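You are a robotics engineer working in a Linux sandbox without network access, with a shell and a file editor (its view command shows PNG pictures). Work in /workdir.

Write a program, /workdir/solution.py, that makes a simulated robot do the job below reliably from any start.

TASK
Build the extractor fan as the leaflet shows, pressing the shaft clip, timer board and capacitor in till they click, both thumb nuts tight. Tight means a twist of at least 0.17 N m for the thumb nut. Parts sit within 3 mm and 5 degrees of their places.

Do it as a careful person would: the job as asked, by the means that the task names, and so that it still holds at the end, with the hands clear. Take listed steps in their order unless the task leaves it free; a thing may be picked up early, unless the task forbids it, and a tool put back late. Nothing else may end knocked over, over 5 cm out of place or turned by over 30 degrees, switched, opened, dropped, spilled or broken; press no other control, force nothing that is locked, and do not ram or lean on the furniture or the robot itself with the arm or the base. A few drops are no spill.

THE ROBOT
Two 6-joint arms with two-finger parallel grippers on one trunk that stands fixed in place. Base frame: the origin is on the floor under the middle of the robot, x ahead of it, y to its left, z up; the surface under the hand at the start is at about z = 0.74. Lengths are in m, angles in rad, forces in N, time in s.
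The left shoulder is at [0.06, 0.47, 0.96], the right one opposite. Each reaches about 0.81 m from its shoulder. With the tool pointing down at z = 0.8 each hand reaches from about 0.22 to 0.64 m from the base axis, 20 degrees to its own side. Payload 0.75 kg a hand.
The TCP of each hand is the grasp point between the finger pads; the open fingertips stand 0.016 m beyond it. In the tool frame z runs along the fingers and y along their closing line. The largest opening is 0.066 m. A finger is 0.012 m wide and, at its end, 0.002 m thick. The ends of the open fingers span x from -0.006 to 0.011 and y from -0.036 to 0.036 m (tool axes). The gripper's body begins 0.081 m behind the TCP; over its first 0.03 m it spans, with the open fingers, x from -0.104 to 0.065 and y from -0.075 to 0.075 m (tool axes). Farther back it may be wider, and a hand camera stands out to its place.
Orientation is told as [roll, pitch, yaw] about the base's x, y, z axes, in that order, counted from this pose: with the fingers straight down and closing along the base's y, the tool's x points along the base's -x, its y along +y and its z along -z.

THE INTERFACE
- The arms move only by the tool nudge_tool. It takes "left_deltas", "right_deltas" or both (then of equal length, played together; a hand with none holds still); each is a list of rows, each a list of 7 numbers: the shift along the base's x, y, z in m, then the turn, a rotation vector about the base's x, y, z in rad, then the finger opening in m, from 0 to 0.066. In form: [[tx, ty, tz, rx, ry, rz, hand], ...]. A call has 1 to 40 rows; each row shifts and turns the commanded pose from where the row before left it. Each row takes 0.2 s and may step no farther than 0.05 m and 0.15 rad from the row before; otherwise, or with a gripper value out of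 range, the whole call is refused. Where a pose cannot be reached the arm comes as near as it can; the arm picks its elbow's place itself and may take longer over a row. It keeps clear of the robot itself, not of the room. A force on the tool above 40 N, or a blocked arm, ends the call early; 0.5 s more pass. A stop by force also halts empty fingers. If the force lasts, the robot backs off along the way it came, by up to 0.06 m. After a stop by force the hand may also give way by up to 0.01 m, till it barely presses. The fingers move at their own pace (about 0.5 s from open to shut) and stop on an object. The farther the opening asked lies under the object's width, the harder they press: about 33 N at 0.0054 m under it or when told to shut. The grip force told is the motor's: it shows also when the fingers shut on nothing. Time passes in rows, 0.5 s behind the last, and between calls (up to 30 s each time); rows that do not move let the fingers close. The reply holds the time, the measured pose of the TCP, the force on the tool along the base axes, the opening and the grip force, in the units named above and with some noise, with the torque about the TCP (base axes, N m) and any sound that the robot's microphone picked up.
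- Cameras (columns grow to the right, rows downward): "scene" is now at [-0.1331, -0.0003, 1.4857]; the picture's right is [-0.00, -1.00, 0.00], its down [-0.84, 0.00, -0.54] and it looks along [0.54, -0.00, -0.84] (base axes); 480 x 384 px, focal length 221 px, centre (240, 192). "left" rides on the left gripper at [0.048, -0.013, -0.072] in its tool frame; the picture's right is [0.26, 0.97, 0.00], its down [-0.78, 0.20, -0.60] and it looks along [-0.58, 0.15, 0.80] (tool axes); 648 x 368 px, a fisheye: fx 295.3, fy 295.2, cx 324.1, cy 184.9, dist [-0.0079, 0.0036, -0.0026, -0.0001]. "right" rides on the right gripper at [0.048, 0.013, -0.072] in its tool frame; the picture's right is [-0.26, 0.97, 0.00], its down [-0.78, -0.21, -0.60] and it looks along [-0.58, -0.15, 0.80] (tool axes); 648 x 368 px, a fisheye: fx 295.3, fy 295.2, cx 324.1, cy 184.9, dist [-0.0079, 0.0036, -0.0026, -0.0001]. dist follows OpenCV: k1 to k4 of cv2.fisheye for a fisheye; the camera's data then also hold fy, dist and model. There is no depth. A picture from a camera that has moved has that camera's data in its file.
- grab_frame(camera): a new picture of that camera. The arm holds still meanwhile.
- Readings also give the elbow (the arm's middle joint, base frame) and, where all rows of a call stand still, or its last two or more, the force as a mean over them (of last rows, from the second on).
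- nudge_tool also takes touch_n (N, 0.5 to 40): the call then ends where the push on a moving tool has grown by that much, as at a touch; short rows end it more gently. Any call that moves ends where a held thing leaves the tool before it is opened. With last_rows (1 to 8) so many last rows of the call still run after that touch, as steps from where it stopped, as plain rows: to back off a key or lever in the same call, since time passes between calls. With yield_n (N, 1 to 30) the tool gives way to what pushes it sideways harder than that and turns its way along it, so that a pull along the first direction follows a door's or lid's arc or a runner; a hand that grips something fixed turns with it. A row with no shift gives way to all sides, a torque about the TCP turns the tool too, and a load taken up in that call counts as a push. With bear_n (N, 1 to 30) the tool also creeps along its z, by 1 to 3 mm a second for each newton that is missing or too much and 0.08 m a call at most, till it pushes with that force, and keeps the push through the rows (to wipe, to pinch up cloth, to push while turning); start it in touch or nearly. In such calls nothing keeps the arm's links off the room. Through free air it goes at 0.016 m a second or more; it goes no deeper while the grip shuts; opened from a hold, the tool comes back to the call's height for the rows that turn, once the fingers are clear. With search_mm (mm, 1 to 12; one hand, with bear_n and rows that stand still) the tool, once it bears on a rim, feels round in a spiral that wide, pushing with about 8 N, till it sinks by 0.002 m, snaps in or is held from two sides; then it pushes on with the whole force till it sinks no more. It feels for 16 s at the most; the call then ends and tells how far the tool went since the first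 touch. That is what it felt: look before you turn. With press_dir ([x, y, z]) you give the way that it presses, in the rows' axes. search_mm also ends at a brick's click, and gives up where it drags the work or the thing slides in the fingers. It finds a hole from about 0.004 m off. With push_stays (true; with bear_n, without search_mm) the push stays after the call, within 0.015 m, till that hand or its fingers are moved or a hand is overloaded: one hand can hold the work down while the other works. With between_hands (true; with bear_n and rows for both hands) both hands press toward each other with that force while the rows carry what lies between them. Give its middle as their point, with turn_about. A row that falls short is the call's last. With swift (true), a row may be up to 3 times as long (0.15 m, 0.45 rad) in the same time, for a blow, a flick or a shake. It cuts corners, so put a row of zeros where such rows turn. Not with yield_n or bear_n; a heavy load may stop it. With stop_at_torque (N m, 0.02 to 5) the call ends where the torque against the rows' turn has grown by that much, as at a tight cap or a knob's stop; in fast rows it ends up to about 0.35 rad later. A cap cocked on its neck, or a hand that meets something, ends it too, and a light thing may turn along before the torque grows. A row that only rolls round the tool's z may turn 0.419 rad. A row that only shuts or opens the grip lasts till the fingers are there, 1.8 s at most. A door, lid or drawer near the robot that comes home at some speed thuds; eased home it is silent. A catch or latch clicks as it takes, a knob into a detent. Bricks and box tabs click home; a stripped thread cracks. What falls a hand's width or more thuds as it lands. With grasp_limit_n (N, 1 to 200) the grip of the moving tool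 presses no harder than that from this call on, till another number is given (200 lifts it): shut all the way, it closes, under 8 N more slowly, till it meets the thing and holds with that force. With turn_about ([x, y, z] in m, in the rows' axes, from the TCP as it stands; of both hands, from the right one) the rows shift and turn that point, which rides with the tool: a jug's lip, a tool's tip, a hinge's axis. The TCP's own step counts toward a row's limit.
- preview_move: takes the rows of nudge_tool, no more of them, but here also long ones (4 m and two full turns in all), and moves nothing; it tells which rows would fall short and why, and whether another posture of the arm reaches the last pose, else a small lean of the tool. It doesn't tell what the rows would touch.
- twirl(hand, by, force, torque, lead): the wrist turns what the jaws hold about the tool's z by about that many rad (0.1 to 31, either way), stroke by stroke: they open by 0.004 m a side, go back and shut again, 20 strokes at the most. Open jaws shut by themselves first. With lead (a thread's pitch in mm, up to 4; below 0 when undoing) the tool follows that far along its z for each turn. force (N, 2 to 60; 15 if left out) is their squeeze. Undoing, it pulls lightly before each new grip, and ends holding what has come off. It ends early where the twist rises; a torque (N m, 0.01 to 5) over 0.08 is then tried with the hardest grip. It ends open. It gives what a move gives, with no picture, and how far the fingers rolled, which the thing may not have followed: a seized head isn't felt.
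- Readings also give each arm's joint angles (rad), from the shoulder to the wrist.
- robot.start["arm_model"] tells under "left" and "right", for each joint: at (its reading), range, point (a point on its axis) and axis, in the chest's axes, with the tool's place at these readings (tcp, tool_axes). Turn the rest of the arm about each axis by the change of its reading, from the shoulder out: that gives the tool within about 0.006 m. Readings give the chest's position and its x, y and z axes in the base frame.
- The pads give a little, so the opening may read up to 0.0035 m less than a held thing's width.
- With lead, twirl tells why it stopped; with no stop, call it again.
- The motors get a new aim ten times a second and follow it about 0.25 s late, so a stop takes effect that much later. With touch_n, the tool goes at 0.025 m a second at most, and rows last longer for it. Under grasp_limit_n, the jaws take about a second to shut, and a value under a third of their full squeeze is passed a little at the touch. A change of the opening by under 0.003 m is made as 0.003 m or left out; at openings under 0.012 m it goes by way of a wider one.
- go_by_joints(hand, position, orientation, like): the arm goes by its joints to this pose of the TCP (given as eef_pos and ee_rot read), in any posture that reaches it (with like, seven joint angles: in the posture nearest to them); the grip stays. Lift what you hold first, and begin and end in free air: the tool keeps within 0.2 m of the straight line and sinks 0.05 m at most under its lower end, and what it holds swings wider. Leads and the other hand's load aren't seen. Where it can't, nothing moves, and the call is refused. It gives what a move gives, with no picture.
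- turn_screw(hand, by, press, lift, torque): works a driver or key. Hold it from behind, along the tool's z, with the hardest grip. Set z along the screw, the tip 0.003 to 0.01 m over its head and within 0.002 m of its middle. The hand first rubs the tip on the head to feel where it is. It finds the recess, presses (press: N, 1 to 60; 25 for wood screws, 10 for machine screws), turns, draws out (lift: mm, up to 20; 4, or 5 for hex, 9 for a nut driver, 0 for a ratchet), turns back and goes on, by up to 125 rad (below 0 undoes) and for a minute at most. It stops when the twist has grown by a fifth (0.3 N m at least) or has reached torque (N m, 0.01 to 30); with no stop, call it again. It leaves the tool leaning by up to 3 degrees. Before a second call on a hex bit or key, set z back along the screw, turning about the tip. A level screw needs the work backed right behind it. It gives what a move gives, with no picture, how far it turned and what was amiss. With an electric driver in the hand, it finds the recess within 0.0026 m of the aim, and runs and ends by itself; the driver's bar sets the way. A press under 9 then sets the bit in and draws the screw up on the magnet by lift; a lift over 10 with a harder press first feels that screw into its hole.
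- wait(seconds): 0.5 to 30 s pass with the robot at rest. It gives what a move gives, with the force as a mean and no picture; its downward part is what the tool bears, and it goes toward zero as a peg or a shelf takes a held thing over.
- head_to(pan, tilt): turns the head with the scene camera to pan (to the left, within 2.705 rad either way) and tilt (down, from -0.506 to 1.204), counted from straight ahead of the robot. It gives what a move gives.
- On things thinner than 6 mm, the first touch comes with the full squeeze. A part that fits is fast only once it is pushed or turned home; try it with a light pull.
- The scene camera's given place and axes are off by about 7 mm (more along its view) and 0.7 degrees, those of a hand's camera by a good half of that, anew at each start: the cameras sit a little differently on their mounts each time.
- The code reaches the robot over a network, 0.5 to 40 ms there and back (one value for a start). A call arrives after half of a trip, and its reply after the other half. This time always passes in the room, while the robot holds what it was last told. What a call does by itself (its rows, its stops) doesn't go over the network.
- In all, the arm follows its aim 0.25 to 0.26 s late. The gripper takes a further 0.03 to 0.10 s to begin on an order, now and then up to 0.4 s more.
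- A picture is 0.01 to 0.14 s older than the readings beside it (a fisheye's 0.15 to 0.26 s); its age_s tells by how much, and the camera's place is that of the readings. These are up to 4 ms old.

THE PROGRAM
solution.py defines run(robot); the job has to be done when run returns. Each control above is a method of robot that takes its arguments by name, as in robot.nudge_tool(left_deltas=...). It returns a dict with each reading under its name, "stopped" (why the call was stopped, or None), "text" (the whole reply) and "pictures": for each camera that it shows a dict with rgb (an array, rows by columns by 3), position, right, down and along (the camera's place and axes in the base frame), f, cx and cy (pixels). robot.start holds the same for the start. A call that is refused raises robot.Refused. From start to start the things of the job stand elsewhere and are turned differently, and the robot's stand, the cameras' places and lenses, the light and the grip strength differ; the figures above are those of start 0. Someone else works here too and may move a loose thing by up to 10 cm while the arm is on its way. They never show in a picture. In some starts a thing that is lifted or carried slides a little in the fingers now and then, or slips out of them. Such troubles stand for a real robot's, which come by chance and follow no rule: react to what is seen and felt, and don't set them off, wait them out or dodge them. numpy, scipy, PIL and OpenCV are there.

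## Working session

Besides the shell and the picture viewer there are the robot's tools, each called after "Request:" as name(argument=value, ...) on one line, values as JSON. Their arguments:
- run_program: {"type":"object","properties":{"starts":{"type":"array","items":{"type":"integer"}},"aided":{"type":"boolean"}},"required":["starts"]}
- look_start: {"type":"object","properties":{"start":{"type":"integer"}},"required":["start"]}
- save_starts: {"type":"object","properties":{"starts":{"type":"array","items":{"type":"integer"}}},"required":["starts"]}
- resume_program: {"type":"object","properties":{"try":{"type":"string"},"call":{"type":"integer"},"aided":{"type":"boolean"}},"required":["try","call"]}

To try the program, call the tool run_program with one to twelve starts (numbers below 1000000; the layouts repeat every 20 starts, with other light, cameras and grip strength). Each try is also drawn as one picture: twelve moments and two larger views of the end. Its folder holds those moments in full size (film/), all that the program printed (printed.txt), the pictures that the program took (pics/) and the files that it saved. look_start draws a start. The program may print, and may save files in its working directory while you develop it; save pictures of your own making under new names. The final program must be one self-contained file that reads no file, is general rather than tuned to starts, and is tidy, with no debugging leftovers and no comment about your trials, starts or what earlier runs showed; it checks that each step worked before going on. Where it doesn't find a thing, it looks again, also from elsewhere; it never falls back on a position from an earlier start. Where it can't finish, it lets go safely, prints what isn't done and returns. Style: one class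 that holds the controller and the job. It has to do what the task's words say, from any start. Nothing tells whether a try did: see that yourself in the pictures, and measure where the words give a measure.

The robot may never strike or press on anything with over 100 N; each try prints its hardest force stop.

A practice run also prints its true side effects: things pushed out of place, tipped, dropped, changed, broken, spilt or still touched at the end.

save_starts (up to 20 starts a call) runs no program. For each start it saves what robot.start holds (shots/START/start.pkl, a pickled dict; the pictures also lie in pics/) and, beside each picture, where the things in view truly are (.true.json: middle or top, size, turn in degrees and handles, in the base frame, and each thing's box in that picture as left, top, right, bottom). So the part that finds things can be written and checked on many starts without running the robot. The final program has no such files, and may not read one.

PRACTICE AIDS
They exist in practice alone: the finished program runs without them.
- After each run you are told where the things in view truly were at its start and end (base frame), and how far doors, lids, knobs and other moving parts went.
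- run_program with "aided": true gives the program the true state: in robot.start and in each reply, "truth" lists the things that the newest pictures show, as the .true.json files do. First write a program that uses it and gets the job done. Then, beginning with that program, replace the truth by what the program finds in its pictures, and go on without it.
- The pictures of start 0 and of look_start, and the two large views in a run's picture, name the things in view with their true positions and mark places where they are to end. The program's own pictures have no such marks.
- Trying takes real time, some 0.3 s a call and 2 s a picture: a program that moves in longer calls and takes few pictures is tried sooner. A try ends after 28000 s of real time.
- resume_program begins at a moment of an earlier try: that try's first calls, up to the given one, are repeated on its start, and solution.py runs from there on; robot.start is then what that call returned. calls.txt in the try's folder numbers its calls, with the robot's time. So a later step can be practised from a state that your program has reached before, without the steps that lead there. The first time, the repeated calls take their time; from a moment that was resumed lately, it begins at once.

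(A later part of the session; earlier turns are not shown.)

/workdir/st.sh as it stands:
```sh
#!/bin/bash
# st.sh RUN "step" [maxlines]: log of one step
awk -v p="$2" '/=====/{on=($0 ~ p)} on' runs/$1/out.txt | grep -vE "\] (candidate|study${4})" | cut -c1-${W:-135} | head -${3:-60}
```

```bash
cd /workdir && cat src/e_handle.py && cat nuts.py && ls dev && cat dev/hooks.py && cat dev/full.py
```

```text
    # ------------------------------------------------------------ keeping track

    def blockers(self, view, *without):
        if "cover" in without and "cover" in self.fitted:
            without = set(without) | {"housing", *self.fitted} - set(NUTS)
        things = [(place, SHAPES[kind_of(name)]["solids"]) for name, place in self.where.items()
                  if name not in without and norm(place[:2, 3] - view["camera"][:2, 3]) < 350]
        held = self.held[view["hand"]]
        if held and held[0] not in without:
            things.append((view["tool"] @ held[1], SHAPES[kind_of(held[0])]["solids"]))
        return things

    def seat(self, name):
        """Where a part belongs; one that goes onto another goes where the top of that was seen."""
        point = np.array(SEATS[name][0], float)
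        point[2] -= min(self.turned.get(name, 0) * PITCH / (2 * np.pi), THREAD)
        base = {"impeller": "motor", "clip": "impeller", "filter": "ring"}.get(name)
        if base in self.fitted:
            point[:2] = apply(inv(self.where["housing"]) @ self.where[base], (0, 0, footprint(base)[:, 2].max()))[:2]
        return self.where["housing"] @ pose(point)

    def put(self, name, place):
        """Notes where a part is; what is fitted goes along with the housing."""
        if name == "housing" and name in self.where:
            for other in self.fitted:
                self.where[other] = place @ inv(self.where[name]) @ self.where[other]
        self.where[name] = place

    def spot(self, view, name, sigma, least=0.4):
        """Measures a part that lies near its known place; tells whether it is there."""
        found = self.match(view, name, self.where[name], sigma)
        self.note("spot", name, found)
        if found["match"] > least:
            self.put(name, found["place"])
        return found["match"] > least

    def spot_housing(self, view, sigma):
        """Measures the housing, by its cover once that is on; tells whether it is there."""
        if "cover" not in self.fitted:
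            return self.spot(view, "housing", sigma)
        before = self.where["cover"]
        seen = self.spot(view, "cover", sigma)
        change, self.where["cover"] = self.where["cover"] @ inv(before), before
        self.put("housing", change @ self.where["housing"])
        return seen

    def lose(self, hand):
        """Notes that a part has left the hand."""
        name, hold = self.held[hand]
        self.where[name], self.held[hand] = flat(*(self.tool(hand) @ hold)[:2, 3]), None
        if kind_of(name) in ROLLING:
            self.tipped.add(name)
        raise self.Lost(name)

    def fit_hold(self, view, hold, sigma, tries=600):
        """Measures the part in the fingers, near a supposed hold."""
        name, tool = self.held[view["hand"]][0], view["tool"]
        pads = tool @ pose((2, 0, 9))
        found = fit(view, self.shape(name), tool @ hold, sigma, pads, self.blockers(view, name), tries)
        return {**found, "hold": inv(tool) @ found["place"]}

    def check_hold(self, hand, view):
        """Measures how the part lies in the fingers: about as it was taken, unless two pictures show that it slid."""
        name = self.held[hand][0]
        width, play = HANDLING[kind_of(name)][0], np.array(PLAY.get(name, FIRM), float)
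        found = self.fit_hold(view, self.taken[hand], play)
        slid = self.fit_hold(view, self.taken[hand], play + SLIDE, 3000)
        self.note("hold", name, found, "slid", slid)
        if slid["match"] > max(0.5, found["match"] + 0.15) and slid["found"] > 1.2 * found["found"] + 4:
            self.move(hand, within_reach(hand, raised(view["tool"], 30)), 8)
            view = self.look(hand)
            found, slid = (self.fit_hold(view, hold, play) for hold in (self.taken[hand], slid["hold"]))
            self.note("hold again", name, found, "slid", slid)
            if slid["match"] > max(0.45, found["match"] + 0.1) and slid["found"] > 1.15 * found["found"] + 2:
                found, self.taken[hand] = slid, slid["hold"]
                self.note("SLID", name)
        if self.width(hand) < width / 3 and (width > 5 or found["match"] < 0.4):
            self.lose(hand)
        if found["match"] > 0.3:
            self.held[hand] = name, found["hold"]

    # ------------------------------------------------------------ handling

    def park(self, hand):
        target = tool_at((300, 540 if hand == "left" else -540, 960), 0)
        if norm(self.tool(hand)[:3, 3] - target[:3, 3]) > 40:
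            self.travel(hand, target)

    def load(self, hand):
        return self.reading[hand + "_mean force"][2]

    def gap(self, hand, target):
        return self.tool(hand)[2, 3] - target[2, 3]

    def lower(self, hand, target, force=5.0, step=4.0):
        """Goes down toward the target till something bears that force; tells how far above it the tool stays."""
        free, gaps = self.load(hand), [np.inf, np.inf, self.gap(hand, target)]
        while gaps[-1] > 0.3 and gaps[-3] - gaps[-1] > 0.3 and self.load(hand) - free < force:
            self.move(hand, raised(target, max(gaps[-1] - step, -1)), 1.5, learn=False)
            gaps.append(self.gap(hand, target))
            self.note("lower", self.tool(hand)[:3, 3] - target[:3, 3], self.reading[hand + "_mean force"])
        return gaps[-1]

    def bear(self, hand, target, force):
        """Presses down ever harder, following what gives way, till a click; tells how far above the target it ends."""
        level, gap = 0.0, self.gap(hand, target)
        for _ in range(12):
            if self.clicked or gap < -4:
                break
            before, level, last = level, min(level + 6, force), gap
            self.press(hand, raised(target, gap), level, 3, before)
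            gap = self.gap(hand, target)
            self.note("bear", level, self.tool(hand)[:3, 3] - target[:3, 3], self.reading[hand + "_mean force"])
            if before == force and last - gap < 0.3:
                break
        if level:
            self.press(hand, self.tool(hand), 1, 2, level)
        return gap

    def pick(self, hand, name, grip):
        """Takes a part, looking at it on the way, and lifts it a little; one that lies askew is squared up gently."""
        tool = self.options(hand, name, self.where[name], self.maps(name), [grip])[1][0]
        hold = inv(tool) @ self.where[name]
        rise = apply(self.where[name], footprint(name))[:, 2].max() + 6 - apply(tool, (7, 0, TIP))[2]
        slant = 1.3 if name in STANDING else 0.3
        view = self.look_from(hand, within_reach(hand, raised(tool, rise + 18)))
        if not self.spot(view, name, (6, 6, 1, slant, slant, 4)):
            raise self.Lost(name)
        self.opening[hand] = min(OPEN, grip[1] + 14)
        self.settle(hand, raised(self.where[name] @ inv(hold), rise), 1.0, 3)
        if not self.spot(self.look(hand), name, (1.5, 1.5, 1, 0.3, 0.3, 1), 0.3):
            raise self.Lost(name)
        tool = self.where[name] @ inv(hold)
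        self.move(hand, raised(tool, 3), 6)
        self.settle(hand, tool, 0.6, 4)
        if 0.3 < abs(hold[1, 2]) < 0.95:
            self.grip(hand, 0, 7)
        if 0.3 < abs(hold[1, 2]) < 0.6:
            hold = pose((2, 0, 10), np.cross(hold[:3, 2], hold[:3, 2] * (1.1, 0, 1.1))) @ pose((-2, 0, -10)) @ hold
        self.grip(hand, 0, HANDLING[kind_of(name)][2])
        self.source[hand] = self.tool(hand)
        offset = twist_of(inv(self.source[hand]) @ tool) * (1, 0, 1, 0, 1, 0)
        self.taken[hand] = pose(offset[:3], offset[3:]) @ hold
        self.held[hand] = name, self.taken[hand]
        del self.where[name]
        self.note("grip", name, self.width(hand), self.reading[hand + "_finger_force"], twist_of(inv(tool) @ self.tool(hand)))
        self.move(hand, within_reach(hand, raised(self.tool(hand), 30)), 6)
        self.check_hold(hand, self.look(hand))

    def let_go(self, hand, room=9.0):
        self.grip(hand, self.width(hand) + room)
        self.move(hand, within_reach(hand, raised(self.tool(hand), 35)), 8)

    def release(self, hand):
        name, hold = self.held[hand]
        self.where[name], self.held[hand] = self.tool(hand) @ hold, None
        self.let_go(hand)

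    def actual_grasp(self, hand):
        return inv(self.held[hand][1]), self.width(hand), 0.0

    def posed(self, hand, place):
        """The best of the like places for the part in the hand; None if the hand gets at none of them."""
        name, hold = self.held[hand]
        cost, tool = self.options(hand, name, place, margins(self.heights() - LEEWAY), [self.actual_grasp(hand)], 8.0)
        if np.isfinite(cost[0]):
            return tool[0] @ hold
        self.note("no clear pose", name)
        return place if name in STANDING else None

    def set_down(self, hand, place=None):
        """Puts the held part on the table: at this place if the hand gets there, else at a free one or at its last."""
        name = self.held[hand][0]
        place = None if place is None else self.posed(hand, place)
        if place is None:
            rest = self.best_rest(name, self.heights(), [self.actual_grasp(hand)], [hand])
            place = None if rest is None else self.posed(hand, rest)
        if place is None:
            self.put_back(hand)
            raise self.Lost(name)
        self.travel(hand, within_reach(hand, raised(place, 24) @ inv(self.held[hand][1])))
        self.check_hold(hand, self.look(hand))
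        tool = place @ inv(self.held[hand][1])
        self.settle(hand, raised(tool, 4), 1.0, 3)
        self.lower(hand, raised(tool, -3), 7 if name == "housing" else 3, 3)
        self.release(hand)
        self.where[name] = place

    def put_back(self, hand):
        """Returns the held part to where it was taken."""
        tool = self.source[hand]
        self.travel(hand, within_reach(hand, raised(tool, 40)))
        self.settle(hand, raised(tool, 25), 0.6, 4)
        self.lower(hand, raised(tool, -2), 7 if self.held[hand][0] == "housing" else 3, 3)
        self.release(hand)

    def make_way(self, name):
        """Moves a neighbour aside if no hand gets at the part otherwise."""
        place = self.where[name]
        if np.isfinite(self.rate(name, place, self.maps(name)).min()):
            return
        for other in sorted(self.where, key=lambda n: norm(self.where[n][:2, 3] - place[:2, 3])):
            if other not in (name, "housing", "holder", *STANDING, *self.fitted) \
                    and np.isfinite(self.rate(name, place, self.maps(name, other)).min()):
                return self.put_aside(other, flat(*place[:2, 3]), [drum(170, 0, 5)])

    def put_aside(self, name, place, solids):
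        """Moves a part off the ground that these solids cover."""
        rest = self.best_rest(name, np.maximum(self.heights(name), relief([(place, solids)])))
        if rest is None:
            raise self.Failed(f"there is no room to put the {name} aside")
        self.set_down(self.bring(name, rest, False), rest)

    def bring(self, name, goal, seated):
        """Takes a part, regrasping it as needed, till a hand holds it in a way fit for the goal; gives that hand."""
        for _ in range(8):
            if name in self.tipped and name not in MARKS:
                self.inspect(name)
            self.make_way(name)
            hand, grip, place, final = self.route(name, goal, seated)
            if final and name == "cover" and seated:
                self.preview_seat(hand, grip)
            self.pick(hand, name, grip)
            if final and self.posed(hand, goal) is not None:
                return hand
            self.set_down(hand, None if final else place)
        raise self.Failed(f"the {name} could not be brought near")
"python3 nt.py PREFIX... : true turn of each nut beyond a whole number of turns"
import sys,pickle,glob,re,numpy as np
from core import *
for pre in sys.argv[1:]:
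  for r in sorted(glob.glob(f'runs/{pre}_*')):
    V=pickle.load(open(r+'/views.pkl','rb'))['views']
    for f in sorted(glob.glob(r+'/views[23].pkl')): V+=pickle.load(open(f,'rb'))
    L=open(r+'/out.txt').read()
    for k,st in enumerate(STUDS):
        ys=[]
        for v in V:
            H=[t for t in v['truth'] if t['name']=='fan housing']
            if not H: continue
            h=np.array(H[0]['centre'])*1000; T=flat(h[0],h[1],np.radians(H[0]['yaw']))@pose((0,-11.5,0))
            for t in v['truth']:
                c=apply(inv(T),np.array(t['centre'])*1000)
                if t['name']=='thumb nut' and norm(c[:2]-st)<3 and 83<c[2]<87: ys.append(t['yaw']-H[0]['yaw'])
        E=[m for m in re.findall(r'TRUE nut %d \[ *(\S+) +(\S+) +(\S+) *\] (\S+)'%(k+1),L) if abs(float(m[0])-st[0])<3 and abs(float(m[1])-st[1])<3]
        tw=[(float(a),float(b)) for a,b in re.findall(r'turn nut %d (\S+) \S+ (\S+)'%(k+1),L)]
        if ys and E:
            base=np.mean([b for a,b in tw if a<36])
            print(r[5:],k+1,'turn',round((ys[0]-float(E[-1][3])+90)%360-90),'z',E[-1][2],'base %.2f'%base,sorted(b for a,b in tw)[-3:],tw[-1][0])
base0.py
e1.py
e10.py
e11.py
e2.py
e3.py
e30.py
e31.py
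e4.py
e5.py
e6.py
e60.py
e61.py
e62.py
e7.py
e8.py
e9.py
full.py
hooks.py
kin.py
rays.py

import pickle, time, traceback
np.set_printoptions(precision=2,suppress=True,linewidth=220)
NAMES={'fan housing':'housing','draught flap':'flap','rubber motor mount':'mount','fan motor':'motor','blue impeller':'impeller','grey inlet ring':'ring','round lint filter':'filter','grille cover':'cover','red shaft clip':'clip','timer board':'board','capacitor':'capacitor','thumb nut':'nut','small slotted holder':'holder','leaflet':'leaflet'}
class Dev(FanBuilder):
    def __init__(self,robot):
        self.f=open('out.txt','w'); self.n=0; self.views=[]; self.truth=robot.start.get('truth',[]); self.t0=time.process_time()
        super().__init__(robot)
    def log(self,*a): print('[%d %.0fs]'%(self.n,self.reading['t']),*[round(float(x),2) if isinstance(x,(float,np.floating)) else x for x in a],file=self.f,flush=True)
    def call(self,control,**k):
        r=super().call(control,**k); self.n+=1
        if control=='grab_frame': self.pic={a:b for a,b in r['pictures'][k['camera']].items() if a!='rgb'}
        if r.get('truth'): self.truth=r['truth']
        if control!='grab_frame':
            odd=[l for l in r['text'].split('\n') if l and not l.startswith(('t:','left_','right_','chest','head','left joints','right joints'))]
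            if odd or r['stopped']: self.log('  !!',control,r['stopped'],odd)
        return r
    def look(self,hand,*a,**k):
        v=super().look(hand,*a,**k); v['n']=self.n; v['pic']=self.pic; v['read']={a:b for a,b in self.reading.items() if a.startswith(hand)}
        import copy
        self.views.append({**{a:b for a,b in v.items() if a not in('features','fingers','rgb','tints','shown')},'jpg':cv2.imencode('.png',v['rgb'])[1],'truth':self.truth,'where':copy.deepcopy(self.where),'held':copy.deepcopy(self.held),'fitted':list(self.fitted)})
        return v
    def tr(self,name):
        return [(np.array(t['centre'])*1000,t['yaw'],t['tilt']) for t in self.truth if NAMES.get(t['name'])==name]
    def true_place(self,name,i=0):
        c,yaw,tilt=self.tr(name)[i]; yaw=np.radians(yaw)
        if name=='housing': return flat(c[0],c[1],yaw)@pose((0,-11.5,0))
        return flat(c[0],c[1],yaw,750. if name in('flap','board') else TABLE)
    def save(self):
        self.log('cpu',time.process_time()-self.t0)
        pickle.dump(self.views[85:170],open('views2.pkl','wb')); pickle.dump(self.views[170:],open('views3.pkl','wb'))
        pickle.dump(dict(views=self.views[:85],zero=self.zero,merr=self.mount_error,mount=self.mount,lag=self.lag,chain=self.chain),open('views.pkl','wb'))
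    def state(self,name):
        pickle.dump({k:v for k,v in self.__dict__.items() if k not in('robot','f','views','reading','persist') and not callable(v)}|{'reading':{a:b for a,b in self.reading.items() if a not in('pictures','truth')}},open(name,'wb'))
def _note(self,*w):
    out=[]
    for x in w:
        if isinstance(x,dict): out+=[x['change'][:3],np.degrees(x['change'][3:]),'found %.0f match %.2f'%(x['found'],x['match'])]; self.views[-1].setdefault('fits',[]).append((w[1],x['place']))
        else: out.append(x)
    self.log(*out)
Dev.note=_note
def calib(b,h):
    H=b.where['housing']; c=H[:3,3]; az=bearing(h,c)
    for dh,lean,back,z in ((0,0.1,40,170),(0.9,0.0,20,140),(-0.9,0.0,20,140),(0,0.5,110,130),(0.7,0.45,90,150),(-0.7,0.45,90,150),(1.9,0,10,140),(-1.9,0,10,140)):
        hd=az+dh; T0=tool_at(c+[0,0,z]-back*np.array([np.cos(hd),np.sin(hd),0]),hd,lean); T=within_reach(h,T0)
        if not np.isfinite(strain(h,T[None])[0]) or (norm(T-T0)>60 and abs(dh)>1): continue
        b.travel(h,T); v=b.look(h); n=sum(s['hand']==h for s in b.sightings)
        ok=b.sight_housing(v,(10,10,6,3,3,3) if n<3 else (3,3,3,1,1,1),3000 if n<3 else 600)
        if not ok: b.log('sight failed',dh,lean)
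    b.log(h,b.zero[h]*1000,b.mount_error[h][:3],b.mount_error[h][3:]*1000,b.where['housing'][:2,3],norm(b.calibrate(),axis=1))
def take_truth(b):
    for n in NAMES.values():
        for i,(c,yaw,tilt) in enumerate(b.tr(n)):
            if n=='leaflet': continue
            T=b.true_place(n,i)
            if n=='capacitor': T=T@pose((0,0,12.5),(0,np.pi/2,0))@pose((0,0,-27))
            if n=='board': T=T@pose((-5.5,0,0),(0,0.02,0))
            k=n
            if n=='nut': k='nut 1' if 'nut 1' not in b.where or norm(b.where['nut 1'][:2,3]-T[:2,3])<5 else 'nut 2'
            b.where.setdefault(k,T)
def aided_start(b):
    take_truth(b)
    for h in HANDS: b.park(h)
    for h in HANDS:
        for y in(100,400):
            b.travel(h,tool_at((380,y if h=='left' else -y,1020),0,0.2)); b.look(h); take_truth(b)
        b.park(h)
    b.log(sorted(b.where))
def run(robot):
    if STATE:
        import base64,zlib
        b=Dev.__new__(Dev); d=pickle.loads(zlib.decompress(base64.b64decode(STATE)))
        b.tipped={'capacitor'}; b.__dict__.update(d); b.robot=robot; b.f=open('out.txt','w'); b.views=[]; b.reading={**d.get('reading',{}),**robot.start}; b.t0=time.process_time()
        if 'left_eef_pos' not in b.reading: b.reading.update(robot.wait(seconds=0.5)); b.n+=1
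    else: b=Dev(robot)
    try: experiment(b)
    except Exception: b.log(traceback.format_exc()); print('EXC',traceback.format_exc()[-300:])
    b.state(f'state{b.n}.pkl'); b.save()
def true_rel(b,n):
    if b.tr(kind_of(n)) and b.tr('housing'):
        for c,yaw,tilt in b.tr(kind_of(n)): b.log('TRUE',n,apply(inv(b.true_place('housing')),c),round(yaw-b.tr('housing')[0][1]),tilt,'H',b.tr('housing')[0][:2])
MID={'housing':(0,11.5,42),'flap':(0,0,31),'mount':(0,0,8.6),'motor':(0,0,23),'impeller':(0,0,10.5),'ring':(0,0,7),'filter':(0,0,7),'cover':(0,0,20.4),'clip':(0,0,6),'board':(5.6,0,29),'capacitor':(0,0,27),'nut':(0,0,7)}
def _check(self,hand,view):
    FanBuilder.check_hold(self,hand,view)
    view=self.views[-1]; n,hold=self.held[hand]; P=view['tool']@hold; c=apply(P,MID[kind_of(n)]); T=self.tr(kind_of(n))
    if T:
        t=min(T,key=lambda t:norm(t[0]-c)); e=c-t[0]
        if n!='housing' and self.tr('housing') and norm(c[:2]-self.where['housing'][:2,3])<130:
            F=dict(self.views[-1].get('fits',[])); e[:2]-=(apply(self.where['housing'],MID['housing'])-self.tr('housing')[0][0])[:2]
        else: e[:2]=0
        self.log('inhand',n,'below tcp',view['tool'][2,3]-t[0][2],'tilt',t[2],np.degrees(tilt_of(P)),'err',e,'w',self.width(hand))
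Dev.check_hold=_check
def experiment(b):
    """whole job with truth logging where available"""
    persist=b.persist
    def p(step,*a):
        b.log('=====',step.__name__,*a); b.state(f'state{b.n}.pkl')
        try: persist(step,*a)
        except b.Failed as e: b.log('FAILED',e); raise
        if a: true_rel(b,a[0])
        if a and a[0]=='filter':
            for n in ('mount','flap','motor','impeller','clip','board','capacitor','ring'): true_rel(b,n)
        if step.__name__=='find_parts' and b.truth:
            T={}
            for v in b.views:
                b.truth=v['truth']
                for n in b.where:
                    if b.tr(kind_of(n)): T[n]=min([(round(norm(apply(b.where[n],footprint(n).mean(0))[:2]-c[:2]))) for c,_,_ in b.tr(kind_of(n))]+[T.get(n,999)])
            b.log('errors',T)
    b.persist=p
    b.build()
```

```bash
cd /workdir && python3 nuts.py 048 && W=170 ./st.sh 048_start1006 "fasten nut 1" 120
```

```text
048_start1000 1 turn 8 z 79. base 0.04 [0.08, 0.08, 0.29] 37.9
048_start1000 2 turn 10 z 79. base 0.04 [0.22, 0.23, 0.23] 40.45
048_start1001 1 turn 7 z 79. base 0.02 [0.08, 0.08, 0.31] 38.2
048_start1001 2 turn 13 z 79. base 0.02 [0.21, 0.22, 0.3] 38.2
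048_start1002 1 turn 8 z 79. base 0.03 [0.08, 0.2, 0.28] 38.05
048_start1002 2 turn 93 z 79. base 0.03 [0.22, 0.27, 0.3] 39.85
048_start1003 1 turn 13 z 79. base 0.05 [0.26, 0.26, 0.27] 38.8
048_start1003 2 turn 13 z 79. base 0.03 [0.23, 0.25, 0.26] 38.2
048_start1004 1 turn 14 z 79. base 0.02 [0.2, 0.2, 0.38] 39.1
048_start1004 2 turn 11 z 79. base 0.04 [0.13, 0.25, 0.33] 38.35
048_start1005 1 turn 28 z 79. base 0.03 [0.25, 0.26, 0.3] 38.5
048_start1005 2 turn 17 z 79. base 0.01 [0.2, 0.25, 0.37] 38.2
048_start1006 1 turn 6 z 79. base 0.03 [0.06, 0.06, 0.28] 38.2
048_start1006 2 turn 88 z 79. base 0.04 [0.26, 0.27, 0.32] 39.4
048_start1008 1 turn -72 z 82. base 0.08 [0.22, 0.23, 0.23] 11.3
048_start1008 2 turn 8 z 79. base 0.02 [0.05, 0.11, 0.32] 37.9
048_start1009 1 turn 11 z 79. base 0.03 [0.08, 0.23, 0.29] 37.75
048_start1009 2 turn 84 z 79. base 0.04 [0.25, 0.26, 0.31] 39.6
048_start1010 1 turn 89 z 79. base 0.01 [0.22, 0.26, 0.27] 41.95
048_start1010 2 turn 26 z 79. base 0.02 [0.25, 0.26, 0.27] 38.95
048_start1014 1 turn 87 z 79. base 0.05 [0.25, 0.26, 0.26] 39.9
048_start1014 2 turn 9 z 79. base 0.03 [0.23, 0.24, 0.25] 39.7
048_start1015 1 turn 12 z 79. base 0.03 [0.12, 0.25, 0.28] 38.05
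048_start1015 2 turn 12 z 79. base 0.01 [0.09, 0.21, 0.3] 38.05
[751 1200s] ===== fasten nut 1
[751 1200s] route nut 1 right 0 1.92 [276.65 -17.42 816.72] True
[753 1205s] spot nut 1 [-0.8   0.16  0.44] [ 0.   -0.02  0.  ] found 62 match 0.92
[757 1208s] spot nut 1 [0.12 0.11 0.22] [-0.02 -0.   -0.  ] found 60 match 0.89
[760 1213s] grip nut 1 22.0 32.9 [ 0.7  -0.35  0.44  0.    0.    0.  ]
[762 1215s] hold nut 1 [-0.24  0.09  0.19] [-0.01  0.48 -0.  ] found 44 match 0.81 slid [-0.42  0.04  0.41] [ 0.    0.81 -0.  ] found 44 match 0.84
[762 1215s] inhand nut 1 below tcp 12.86 tilt 0 0.45 err [0.   0.   1.09] w 22.0
[764 1219s] hold nut 1 [-0.11 -0.09 -0.07] [-0.01  0.08  0.  ] found 22 match 0.42 slid [-0.66  0.    0.64] [ 0.02  1.13 -0.  ] found 24 match 0.45
[764 1219s] inhand nut 1 below tcp 12.17 tilt 0 0.47 err [-0.13 -1.29  0.69] w 22.0
[764 1219s] spot cover [-0.32 -0.55  1.25] [-0.04 -0.05 -0.35] found 114 match 0.67
[772 1228s] hold nut 1 [-0.27  0.23 -0.1 ] [ 0.02  0.14 -0.01] found 20 match 0.37 slid [-0.62  0.12  0.41] [ 0.01  0.45 -0.01] found 20 match 0.38
[772 1228s] inhand nut 1 below tcp 12.19 tilt 0 0.18 err [ 0.36 -0.47  0.72] w 22.0
[772 1228s] spot cover [ 0.17 -0.22 -0.03] [-0.08  0.03  0.12] found 105 match 0.71
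[779 1237s] lower [-0.19  0.21  8.69] [0.54, 0.21, 0.88]
[780 1238s] lower [0.28 0.43 4.72] [-0.54, -1.01, 0.56]
[781 1240s] lower [0.45 0.05 1.63] [-0.53, -0.04, 5.28]
[781 1240s] inserted nut 1 [0. 0. 0.] -0.37
[782 1241s] bear 3 [ 0.45  0.05 -0.37] [-0.88, -0.89, 4.15]
[783 1243s] bear 3 [ 0.45  0.05 -0.37] [-0.82, -1.02, 4.35]
[784 1244s] pressed nut 1 -0.27 False
[788 1249s] spot cover [ 0.32  0.29 -0.15] [-0.04  0.04  0.2 ] found 277 match 0.81
[788 1249s] spot nut 1 [ 0.08 -0.23 -0.06] [-0.05  0.02 -0.  ] found 22 match 0.33
[788 1249s] seated nut 1 [ 0.08  0.21 -0.26] 0.21
[792 1264s] spot cover [-0.16 -0.32  0.11] [ 0.05 -0.13 -0.03] found 255 match 0.78
[800 1273s] brace left 0.23 0.6 4.0 [0.02 0.4  0.97]
[803 1280s] spot cover [ 0.2   0.49 -0.24] [ 0.03  0.07 -0.05] found 276 match 0.81
[819 1304s] turn nut 1 1.1 1.1 0.05 22.7 [ 0.23 -0.21  0.39] [1.88, -0.25, 10.09]
[820 1306s] turn nut 1 2.2 0.0 0.03 22.7 [ 0.04 -0.21  0.3 ] [2.01, -1.34, 10.16]
[821 1309s] turn nut 1 3.3 -1.1 0.05 22.7 [-0.25  0.09  0.01] [1.72, -1.31, 9.7]
[822 1311s] turn nut 1 4.4 -2.2 0.0 22.7 [-0.57 -0.22 -0.01] [1.55, -1.63, 10.53]
[831 1330s] turn nut 1 5.5 1.1 0.02 22.7 [-0.47  0.06 -0.42] [2.06, -1.05, 10.76]
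[832 1333s] turn nut 1 6.6 0.0 0.02 22.7 [-1.14 -0.18 -0.47] [1.62, -0.6, 10.86]
[833 1335s] turn nut 1 7.7 -1.1 0.01 22.7 [-1.31  0.19 -0.75] [1.81, -0.9, 10.24]
[834 1338s] turn nut 1 8.8 -2.2 0.03 22.7 [-0.23 -0.91 -0.55] [1.79, -2.43, 9.72]
[843 1357s] turn nut 1 9.9 1.1 0.02 22.7 [-0.64 -0.3   0.21] [2.68, -1.16, 10.47]
[844 1360s] turn nut 1 11.0 0.0 0.02 22.7 [-0.35  0.1   0.11] [1.76, -0.61, 10.44]
[845 1362s] turn nut 1 12.1 -1.1 0.05 22.7 [-0.2   0.1  -0.04] [2.22, -1.03, 10.72]
[846 1365s] turn nut 1 13.2 -2.2 0.05 22.7 [ 0.28 -0.7  -0.04] [1.16, -1.71, 9.44]
[854 1383s] turn nut 1 14.3 1.1 0.02 22.7 [ 0.04 -0.18  0.01] [1.43, -0.92, 10.74]
[855 1385s] turn nut 1 15.4 0.0 0.03 22.7 [ 0.24 -0.18 -0.08] [1.9, -1.09, 10.07]
[856 1388s] turn nut 1 16.5 -1.1 0.01 22.7 [ 0.38 -0.38 -0.24] [1.71, -0.85, 10.46]
[857 1390s] turn nut 1 17.6 -2.2 0.02 22.7 [ 0.28 -0.78 -0.04] [1.15, -1.51, 10.58]
[866 1410s] turn nut 1 18.7 1.1 0.04 22.7 [ 0.12 -0.31 -0.42] [2.23, -1.04, 10.31]
[867 1412s] turn nut 1 19.8 0.0 0.02 22.7 [ 0.35 -0.09 -0.37] [1.59, -0.66, 9.87]
[868 1415s] turn nut 1 20.9 -1.1 0.06 22.7 [ 0.99 -0.68  0.38] [1.86, -1.79, 9.4]
[869 1417s] turn nut 1 22.0 -2.2 0.06 22.7 [ 0.5  -1.    0.38] [1.74, -1.93, 10.25]
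[878 1436s] turn nut 1 23.1 1.1 0.01 22.7 [ 0.22 -0.81 -0.71] [1.73, -1.01, 9.49]
[879 1439s] turn nut 1 24.2 0.0 0.04 22.7 [ 1.24 -0.67 -0.86] [1.46, -0.89, 10.14]
[880 1441s] turn nut 1 25.3 -1.1 0.03 22.7 [ 1.19 -1.07 -0.31] [1.77, -0.93, 8.93]
[881 1444s] turn nut 1 26.4 -2.2 0.01 22.7 [ 0.71 -1.58 -0.3 ] [1.57, -0.74, 9.86]
[887 1460s] turn nut 1 27.5 1.1 0.02 22.7 [ 0.43 -0.81  0.39] [2.22, -1.36, 9.61]
[888 1462s] turn nut 1 28.6 0.0 0.03 22.7 [ 0.39 -0.68  0.36] [1.3, -1.04, 10.66]
[889 1465s] turn nut 1 29.7 -1.1 0.04 22.7 [ 0.41 -0.49  0.18] [1.72, -1.1, 10.55]
[890 1467s] turn nut 1 30.8 -2.2 -0.01 22.7 [ 0.48 -0.5   0.16] [0.51, -1.19, 9.3]
[898 1485s] turn nut 1 31.9 1.1 0.02 22.7 [ 0.2  -0.71 -0.03] [1.89, -0.91, 9.54]
[899 1488s] turn nut 1 33.0 0.0 0.01 22.7 [ 0.34 -0.68 -0.18] [1.09, -1.23, 9.39]
[900 1489s] turn nut 1 33.3 -0.3 0.0 22.7 [ 0.44 -0.78 -0.28] [1.62, -1.46, 9.04]
[901 1491s] turn nut 1 33.6 -0.6 0.04 22.7 [ 0.47 -0.77 -0.34] [1.59, -1.66, 9.81]
[902 1492s] turn nut 1 33.9 -0.9 0.05 22.7 [ 0.48 -0.77 -0.33] [1.31, -0.37, 9.85]
[903 1494s] turn nut 1 34.2 -1.2 0.03 22.7 [ 0.47 -0.88 -0.35] [1.51, -1.1, 10.47]
[904 1495s] turn nut 1 34.5 -1.5 0.04 22.7 [ 0.47 -0.88 -0.34] [1.74, -0.71, 9.9]
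[905 1497s] turn nut 1 34.8 -1.8 0.01 22.7 [ 0.47 -0.98 -0.34] [0.92, -0.92, 9.95]
[906 1498s] turn nut 1 35.1 -2.1 0.0 22.7 [ 0.37 -1.09 -0.35] [0.63, -1.19, 9.83]
[907 1500s] turn nut 1 35.2 -2.2 0.01 22.7 [ 0.37 -1.09 -0.34] [0.91, -1.02, 9.91]
[916 1518s] turn nut 1 35.5 1.9 -0.01 22.7 [-0.02 -0.82 -1.05] [1.46, -1.6, 8.87]
[917 1519s] turn nut 1 35.8 1.6 0.03 22.7 [ 0.19 -0.41 -0.83] [1.66, -1.76, 9.34]
[918 1521s] turn nut 1 36.1 1.3 0.05 22.7 [ 0.31 -0.11 -0.82] [1.41, -0.66, 10.98]
[919 1522s] turn nut 1 36.4 1.0 -0.01 22.7 [ 0.49 -0.1  -0.73] [1.43, -1.51, 9.38]
[920 1524s] turn nut 1 36.7 0.7 0.03 22.7 [ 0.71  0.1  -0.91] [1.56, -0.67, 8.57]
[921 1525s] turn nut 1 37.0 0.4 0.02 22.7 [ 0.8   0.1  -0.82] [1.27, -0.56, 10.66]
[922 1527s] turn nut 1 37.3 0.1 0.0 22.7 [ 0.9   0.11 -0.81] [1.04, -0.74, 9.46]
[923 1528s] turn nut 1 37.6 -0.2 0.06 22.7 [ 0.91  0.11 -0.8 ] [1.92, -0.6, 9.48]
[924 1530s] turn nut 1 37.9 -0.5 0.06 22.0 [ 0.36 -0.27 -0.85] [1.69, -1.15, 9.03]
[925 1532s] turn nut 1 38.2 -0.8 0.28 22.0 [ 0.75 -0.27 -0.86] [1.6, -0.89, 9.78]
[929 1538s] tightened nut 1 [0.   0.06 0.06 0.28] 0.28
[929 1538s] TRUE nut 1 [-201.58 -325.75    7.  ] 38 0 H (array([342.,  50., 782.]), -166.0)
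[929 1538s] TRUE nut 1 [74.18 61.02 79.  ] 258 0 H (array([342.,  50., 782.]), -166.0)
```

```bash
cd /workdir && W=170 ./st.sh 048_start1006 "fasten nut 2" 130 | tail -48
```

```text
[1025 1709s] turn nut 2 13.2 -2.2 0.1 21.7 [-0.94  0.84 -0.07] [0.32, -0.56, 8.18]
[1034 1729s] turn nut 2 14.3 1.1 0.07 21.7 [-1.02 -0.15  0.68] [-1.08, -0.91, 8.37]
[1035 1731s] turn nut 2 15.4 0.0 0.01 21.7 [-2.67  2.33  0.42] [-0.72, -0.41, 7.87]
[1036 1734s] turn nut 2 16.5 -1.1 0.05 21.7 [-1.58  2.87  0.68] [-0.24, -1.02, 7.37]
[1037 1736s] turn nut 2 17.6 -2.2 -0.01 21.7 [-0.55  1.74  0.41] [-0.53, -1.19, 8.38]
[1046 1756s] turn nut 2 18.7 1.1 -0.01 21.7 [-1.05  0.99 -0.95] [0.49, -0.57, 7.76]
[1047 1758s] turn nut 2 19.8 0.0 0.01 21.7 [-1.97  1.74 -0.88] [0.05, -1.5, 8.2]
[1048 1761s] turn nut 2 20.9 -1.1 0.04 21.7 [-1.77  1.81 -0.83] [-0.2, -1.13, 7.72]
[1049 1763s] turn nut 2 22.0 -2.2 0.06 21.7 [-0.55  0.73 -0.86] [-0.02, -0.94, 7.74]
[1057 1781s] turn nut 2 23.1 1.1 0.02 21.7 [-0.74  0.62  0.01] [-0.55, -1.1, 8.05]
[1058 1784s] turn nut 2 24.2 0.0 0.06 21.7 [-1.85  1.54 -0.1 ] [-0.65, -0.16, 8.68]
[1059 1786s] turn nut 2 25.3 -1.1 0.07 21.7 [-2.58  2.01 -0.13] [-0.02, -0.47, 7.62]
[1060 1789s] turn nut 2 26.4 -2.2 0.06 21.7 [-1.54  1.55 -0.38] [0.33, -0.08, 7.88]
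[1069 1808s] turn nut 2 27.5 1.1 0.01 21.7 [-0.55  1.9  -0.78] [-0.44, -0.61, 8.93]
[1070 1810s] turn nut 2 28.6 0.0 0.07 21.7 [-0.84  0.77 -0.92] [-0.66, -1.17, 7.9]
[1071 1813s] turn nut 2 29.7 -1.1 0.02 21.7 [-2.55  1.1  -0.92] [0.25, -0.69, 7.66]
[1072 1816s] turn nut 2 30.8 -2.2 0.05 21.7 [-1.53  0.53 -0.86] [0.64, -0.35, 7.37]
[1080 1833s] turn nut 2 31.9 1.1 0.06 21.7 [-1.22  0.73 -0.2 ] [0.1, -0.72, 7.79]
[1081 1836s] turn nut 2 33.0 0.0 0.07 21.7 [-1.54  1.15  0.09] [-0.33, -0.79, 7.89]
[1082 1838s] turn nut 2 33.3 -0.3 0.04 21.7 [-1.64  1.18  0.17] [-0.2, -0.86, 8.28]
[1083 1839s] turn nut 2 33.6 -0.6 0.04 21.7 [-1.65  1.27  0.18] [-0.26, -0.69, 7.72]
[1084 1841s] turn nut 2 33.9 -0.9 0.06 21.7 [-1.85  1.48  0.18] [0.11, -0.54, 7.31]
[1085 1842s] turn nut 2 34.2 -1.2 0.01 21.7 [-1.04  0.91  0.14] [-0.14, -0.64, 7.33]
[1086 1844s] turn nut 2 34.5 -1.5 0.06 21.7 [-1.14  0.92  0.13] [0.14, -0.45, 7.26]
[1087 1845s] turn nut 2 34.8 -1.8 0.07 21.7 [-0.62  0.54 -0.09] [0.66, 0.72, 6.75]
[1088 1847s] turn nut 2 35.1 -2.1 0.02 21.7 [-0.32  0.45 -0.1 ] [0.25, -0.45, 6.93]
[1089 1848s] turn nut 2 35.2 -2.2 0.06 21.7 [-0.73  0.74 -0.18] [-0.56, -0.51, 7.01]
[1098 1866s] turn nut 2 35.5 1.9 0.04 21.7 [-0.51  0.09  0.34] [0.23, -0.53, 7.56]
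[1099 1868s] turn nut 2 35.8 1.6 0.05 21.7 [-0.51  0.1   0.23] [0.64, -0.41, 7.0]
[1100 1869s] turn nut 2 36.1 1.3 0.07 21.7 [-0.61  0.19  0.24] [-0.71, -0.59, 9.42]
[1101 1871s] turn nut 2 36.4 1.0 0.07 21.7 [-0.51  0.3   0.23] [-0.56, -0.69, 8.82]
[1102 1872s] turn nut 2 36.7 0.7 0.04 21.7 [-0.72  0.57  0.16] [0.54, -0.15, 7.4]
[1103 1874s] turn nut 2 37.0 0.4 0.01 21.7 [-1.34  1.17  0.27] [0.09, -0.75, 7.22]
[1104 1875s] turn nut 2 37.3 0.1 0.01 21.7 [-1.65  1.45  0.28] [-0.11, -0.24, 7.2]
[1105 1877s] turn nut 2 37.6 -0.2 0.08 21.7 [-1.85  1.76  0.18] [-0.29, -0.1, 6.89]
[1106 1878s] turn nut 2 37.9 -0.5 0.05 21.7 [-1.75  1.76  0.18] [-0.33, -0.35, 7.0]
[1107 1880s] turn nut 2 38.2 -0.8 0.14 21.7 [-1.66  1.8   0.16] [-0.38, -0.41, 7.38]
[1108 1881s] turn nut 2 38.35 -0.95 0.17 21.7 [-0.84  1.22  0.33] [0.27, -0.81, 7.07]
[1109 1883s] turn nut 2 38.5 -1.1 0.21 22.0 [-1.35  1.69  0.46] [-0.85, -0.4, 8.4]
[1110 1884s] turn nut 2 38.65 -1.25 0.23 22.0 [-0.64  1.19  0.45] [0.07, -0.05, 6.93]
[1111 1885s] turn nut 2 38.8 -1.4 0.21 22.0 [-0.44  1.11  0.43] [-0.11, 0.0, 6.94]
[1112 1887s] turn nut 2 38.95 -1.55 0.26 22.0 [-0.13  0.62  0.41] [0.12, -0.54, 6.66]
[1113 1888s] turn nut 2 39.1 -1.7 0.21 22.0 [0.79 0.16 0.18] [0.26, -0.31, 7.52]
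[1114 1889s] turn nut 2 39.25 -1.85 0.27 22.0 [0.38 0.65 0.19] [0.16, -0.23, 6.69]
[1115 1891s] turn nut 2 39.4 -2.0 0.32 22.0 [0.69 0.47 0.17] [0.28, 0.25, 6.43]
[1119 1897s] tightened nut 2 [0.26 0.21 0.27 0.32] 0.32
[1119 1897s] TRUE nut 2 [-75.11 -60.45  79.  ] 264 0 H (array([343.,  53., 782.]), -167.0)
[1119 1897s] TRUE nut 2 [75.03 60.89 79.  ] 265 0 H (array([343.,  53., 782.]), -167.0)
```

```bash
cd /workdir && ls runs/048_start1006 && cat runs/048_start1006/printed.txt | tail -30 && ls runs/048_start1006/film | head -20; cat build.py
```

```text
calls.txt
film
film.png
out.txt
pics
printed.txt
solution.py
state0.pkl
state1119.pkl
state1121.pkl
state162.pkl
state223.pkl
state275.pkl
state328.pkl
state381.pkl
state443.pkl
state493.pkl
state581.pkl
state641.pkl
state686.pkl
state69.pkl
state751.pkl
state929.pkl
views.pkl
views2.pkl
views3.pkl
The fan is built.
00_0s.png
01_36s.png
02_112s.png
03_202s.png
04_327s.png
05_450s.png
06_685s.png
07_940s.png
08_1159s.png
09_1355s.png
10_1676s.png
11_1910s.png
"""python3 build.py [final | dev/eX.py [runs/RUN/stateN.pkl]]"""
import sys,glob,re,base64,zlib
src=''.join(open(f).read() for f in sorted(glob.glob('src/*.py'))).replace('#INIT\n','')
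open('core.py','w').write(src)
if sys.argv[1:]==['final']:
    src=re.sub(r'^ *self\.note\(.*\n','',src,flags=re.M).rstrip('\n')+'\n\n\ndef run(robot):\n    FanBuilder(robot).build()\n'
    src=re.sub(r'\n{4,}','\n\n\n',src)
elif len(sys.argv)>1:
    src=src+open('dev/hooks.py').read()+open(sys.argv[1]).read()
    src+='\nSTATE=%r\n'%(base64.b64encode(zlib.compress(open(sys.argv[2],'rb').read())) if len(sys.argv)>2 else None)
open('solution.py','w').write(src); compile(src,'solution.py','exec')
```

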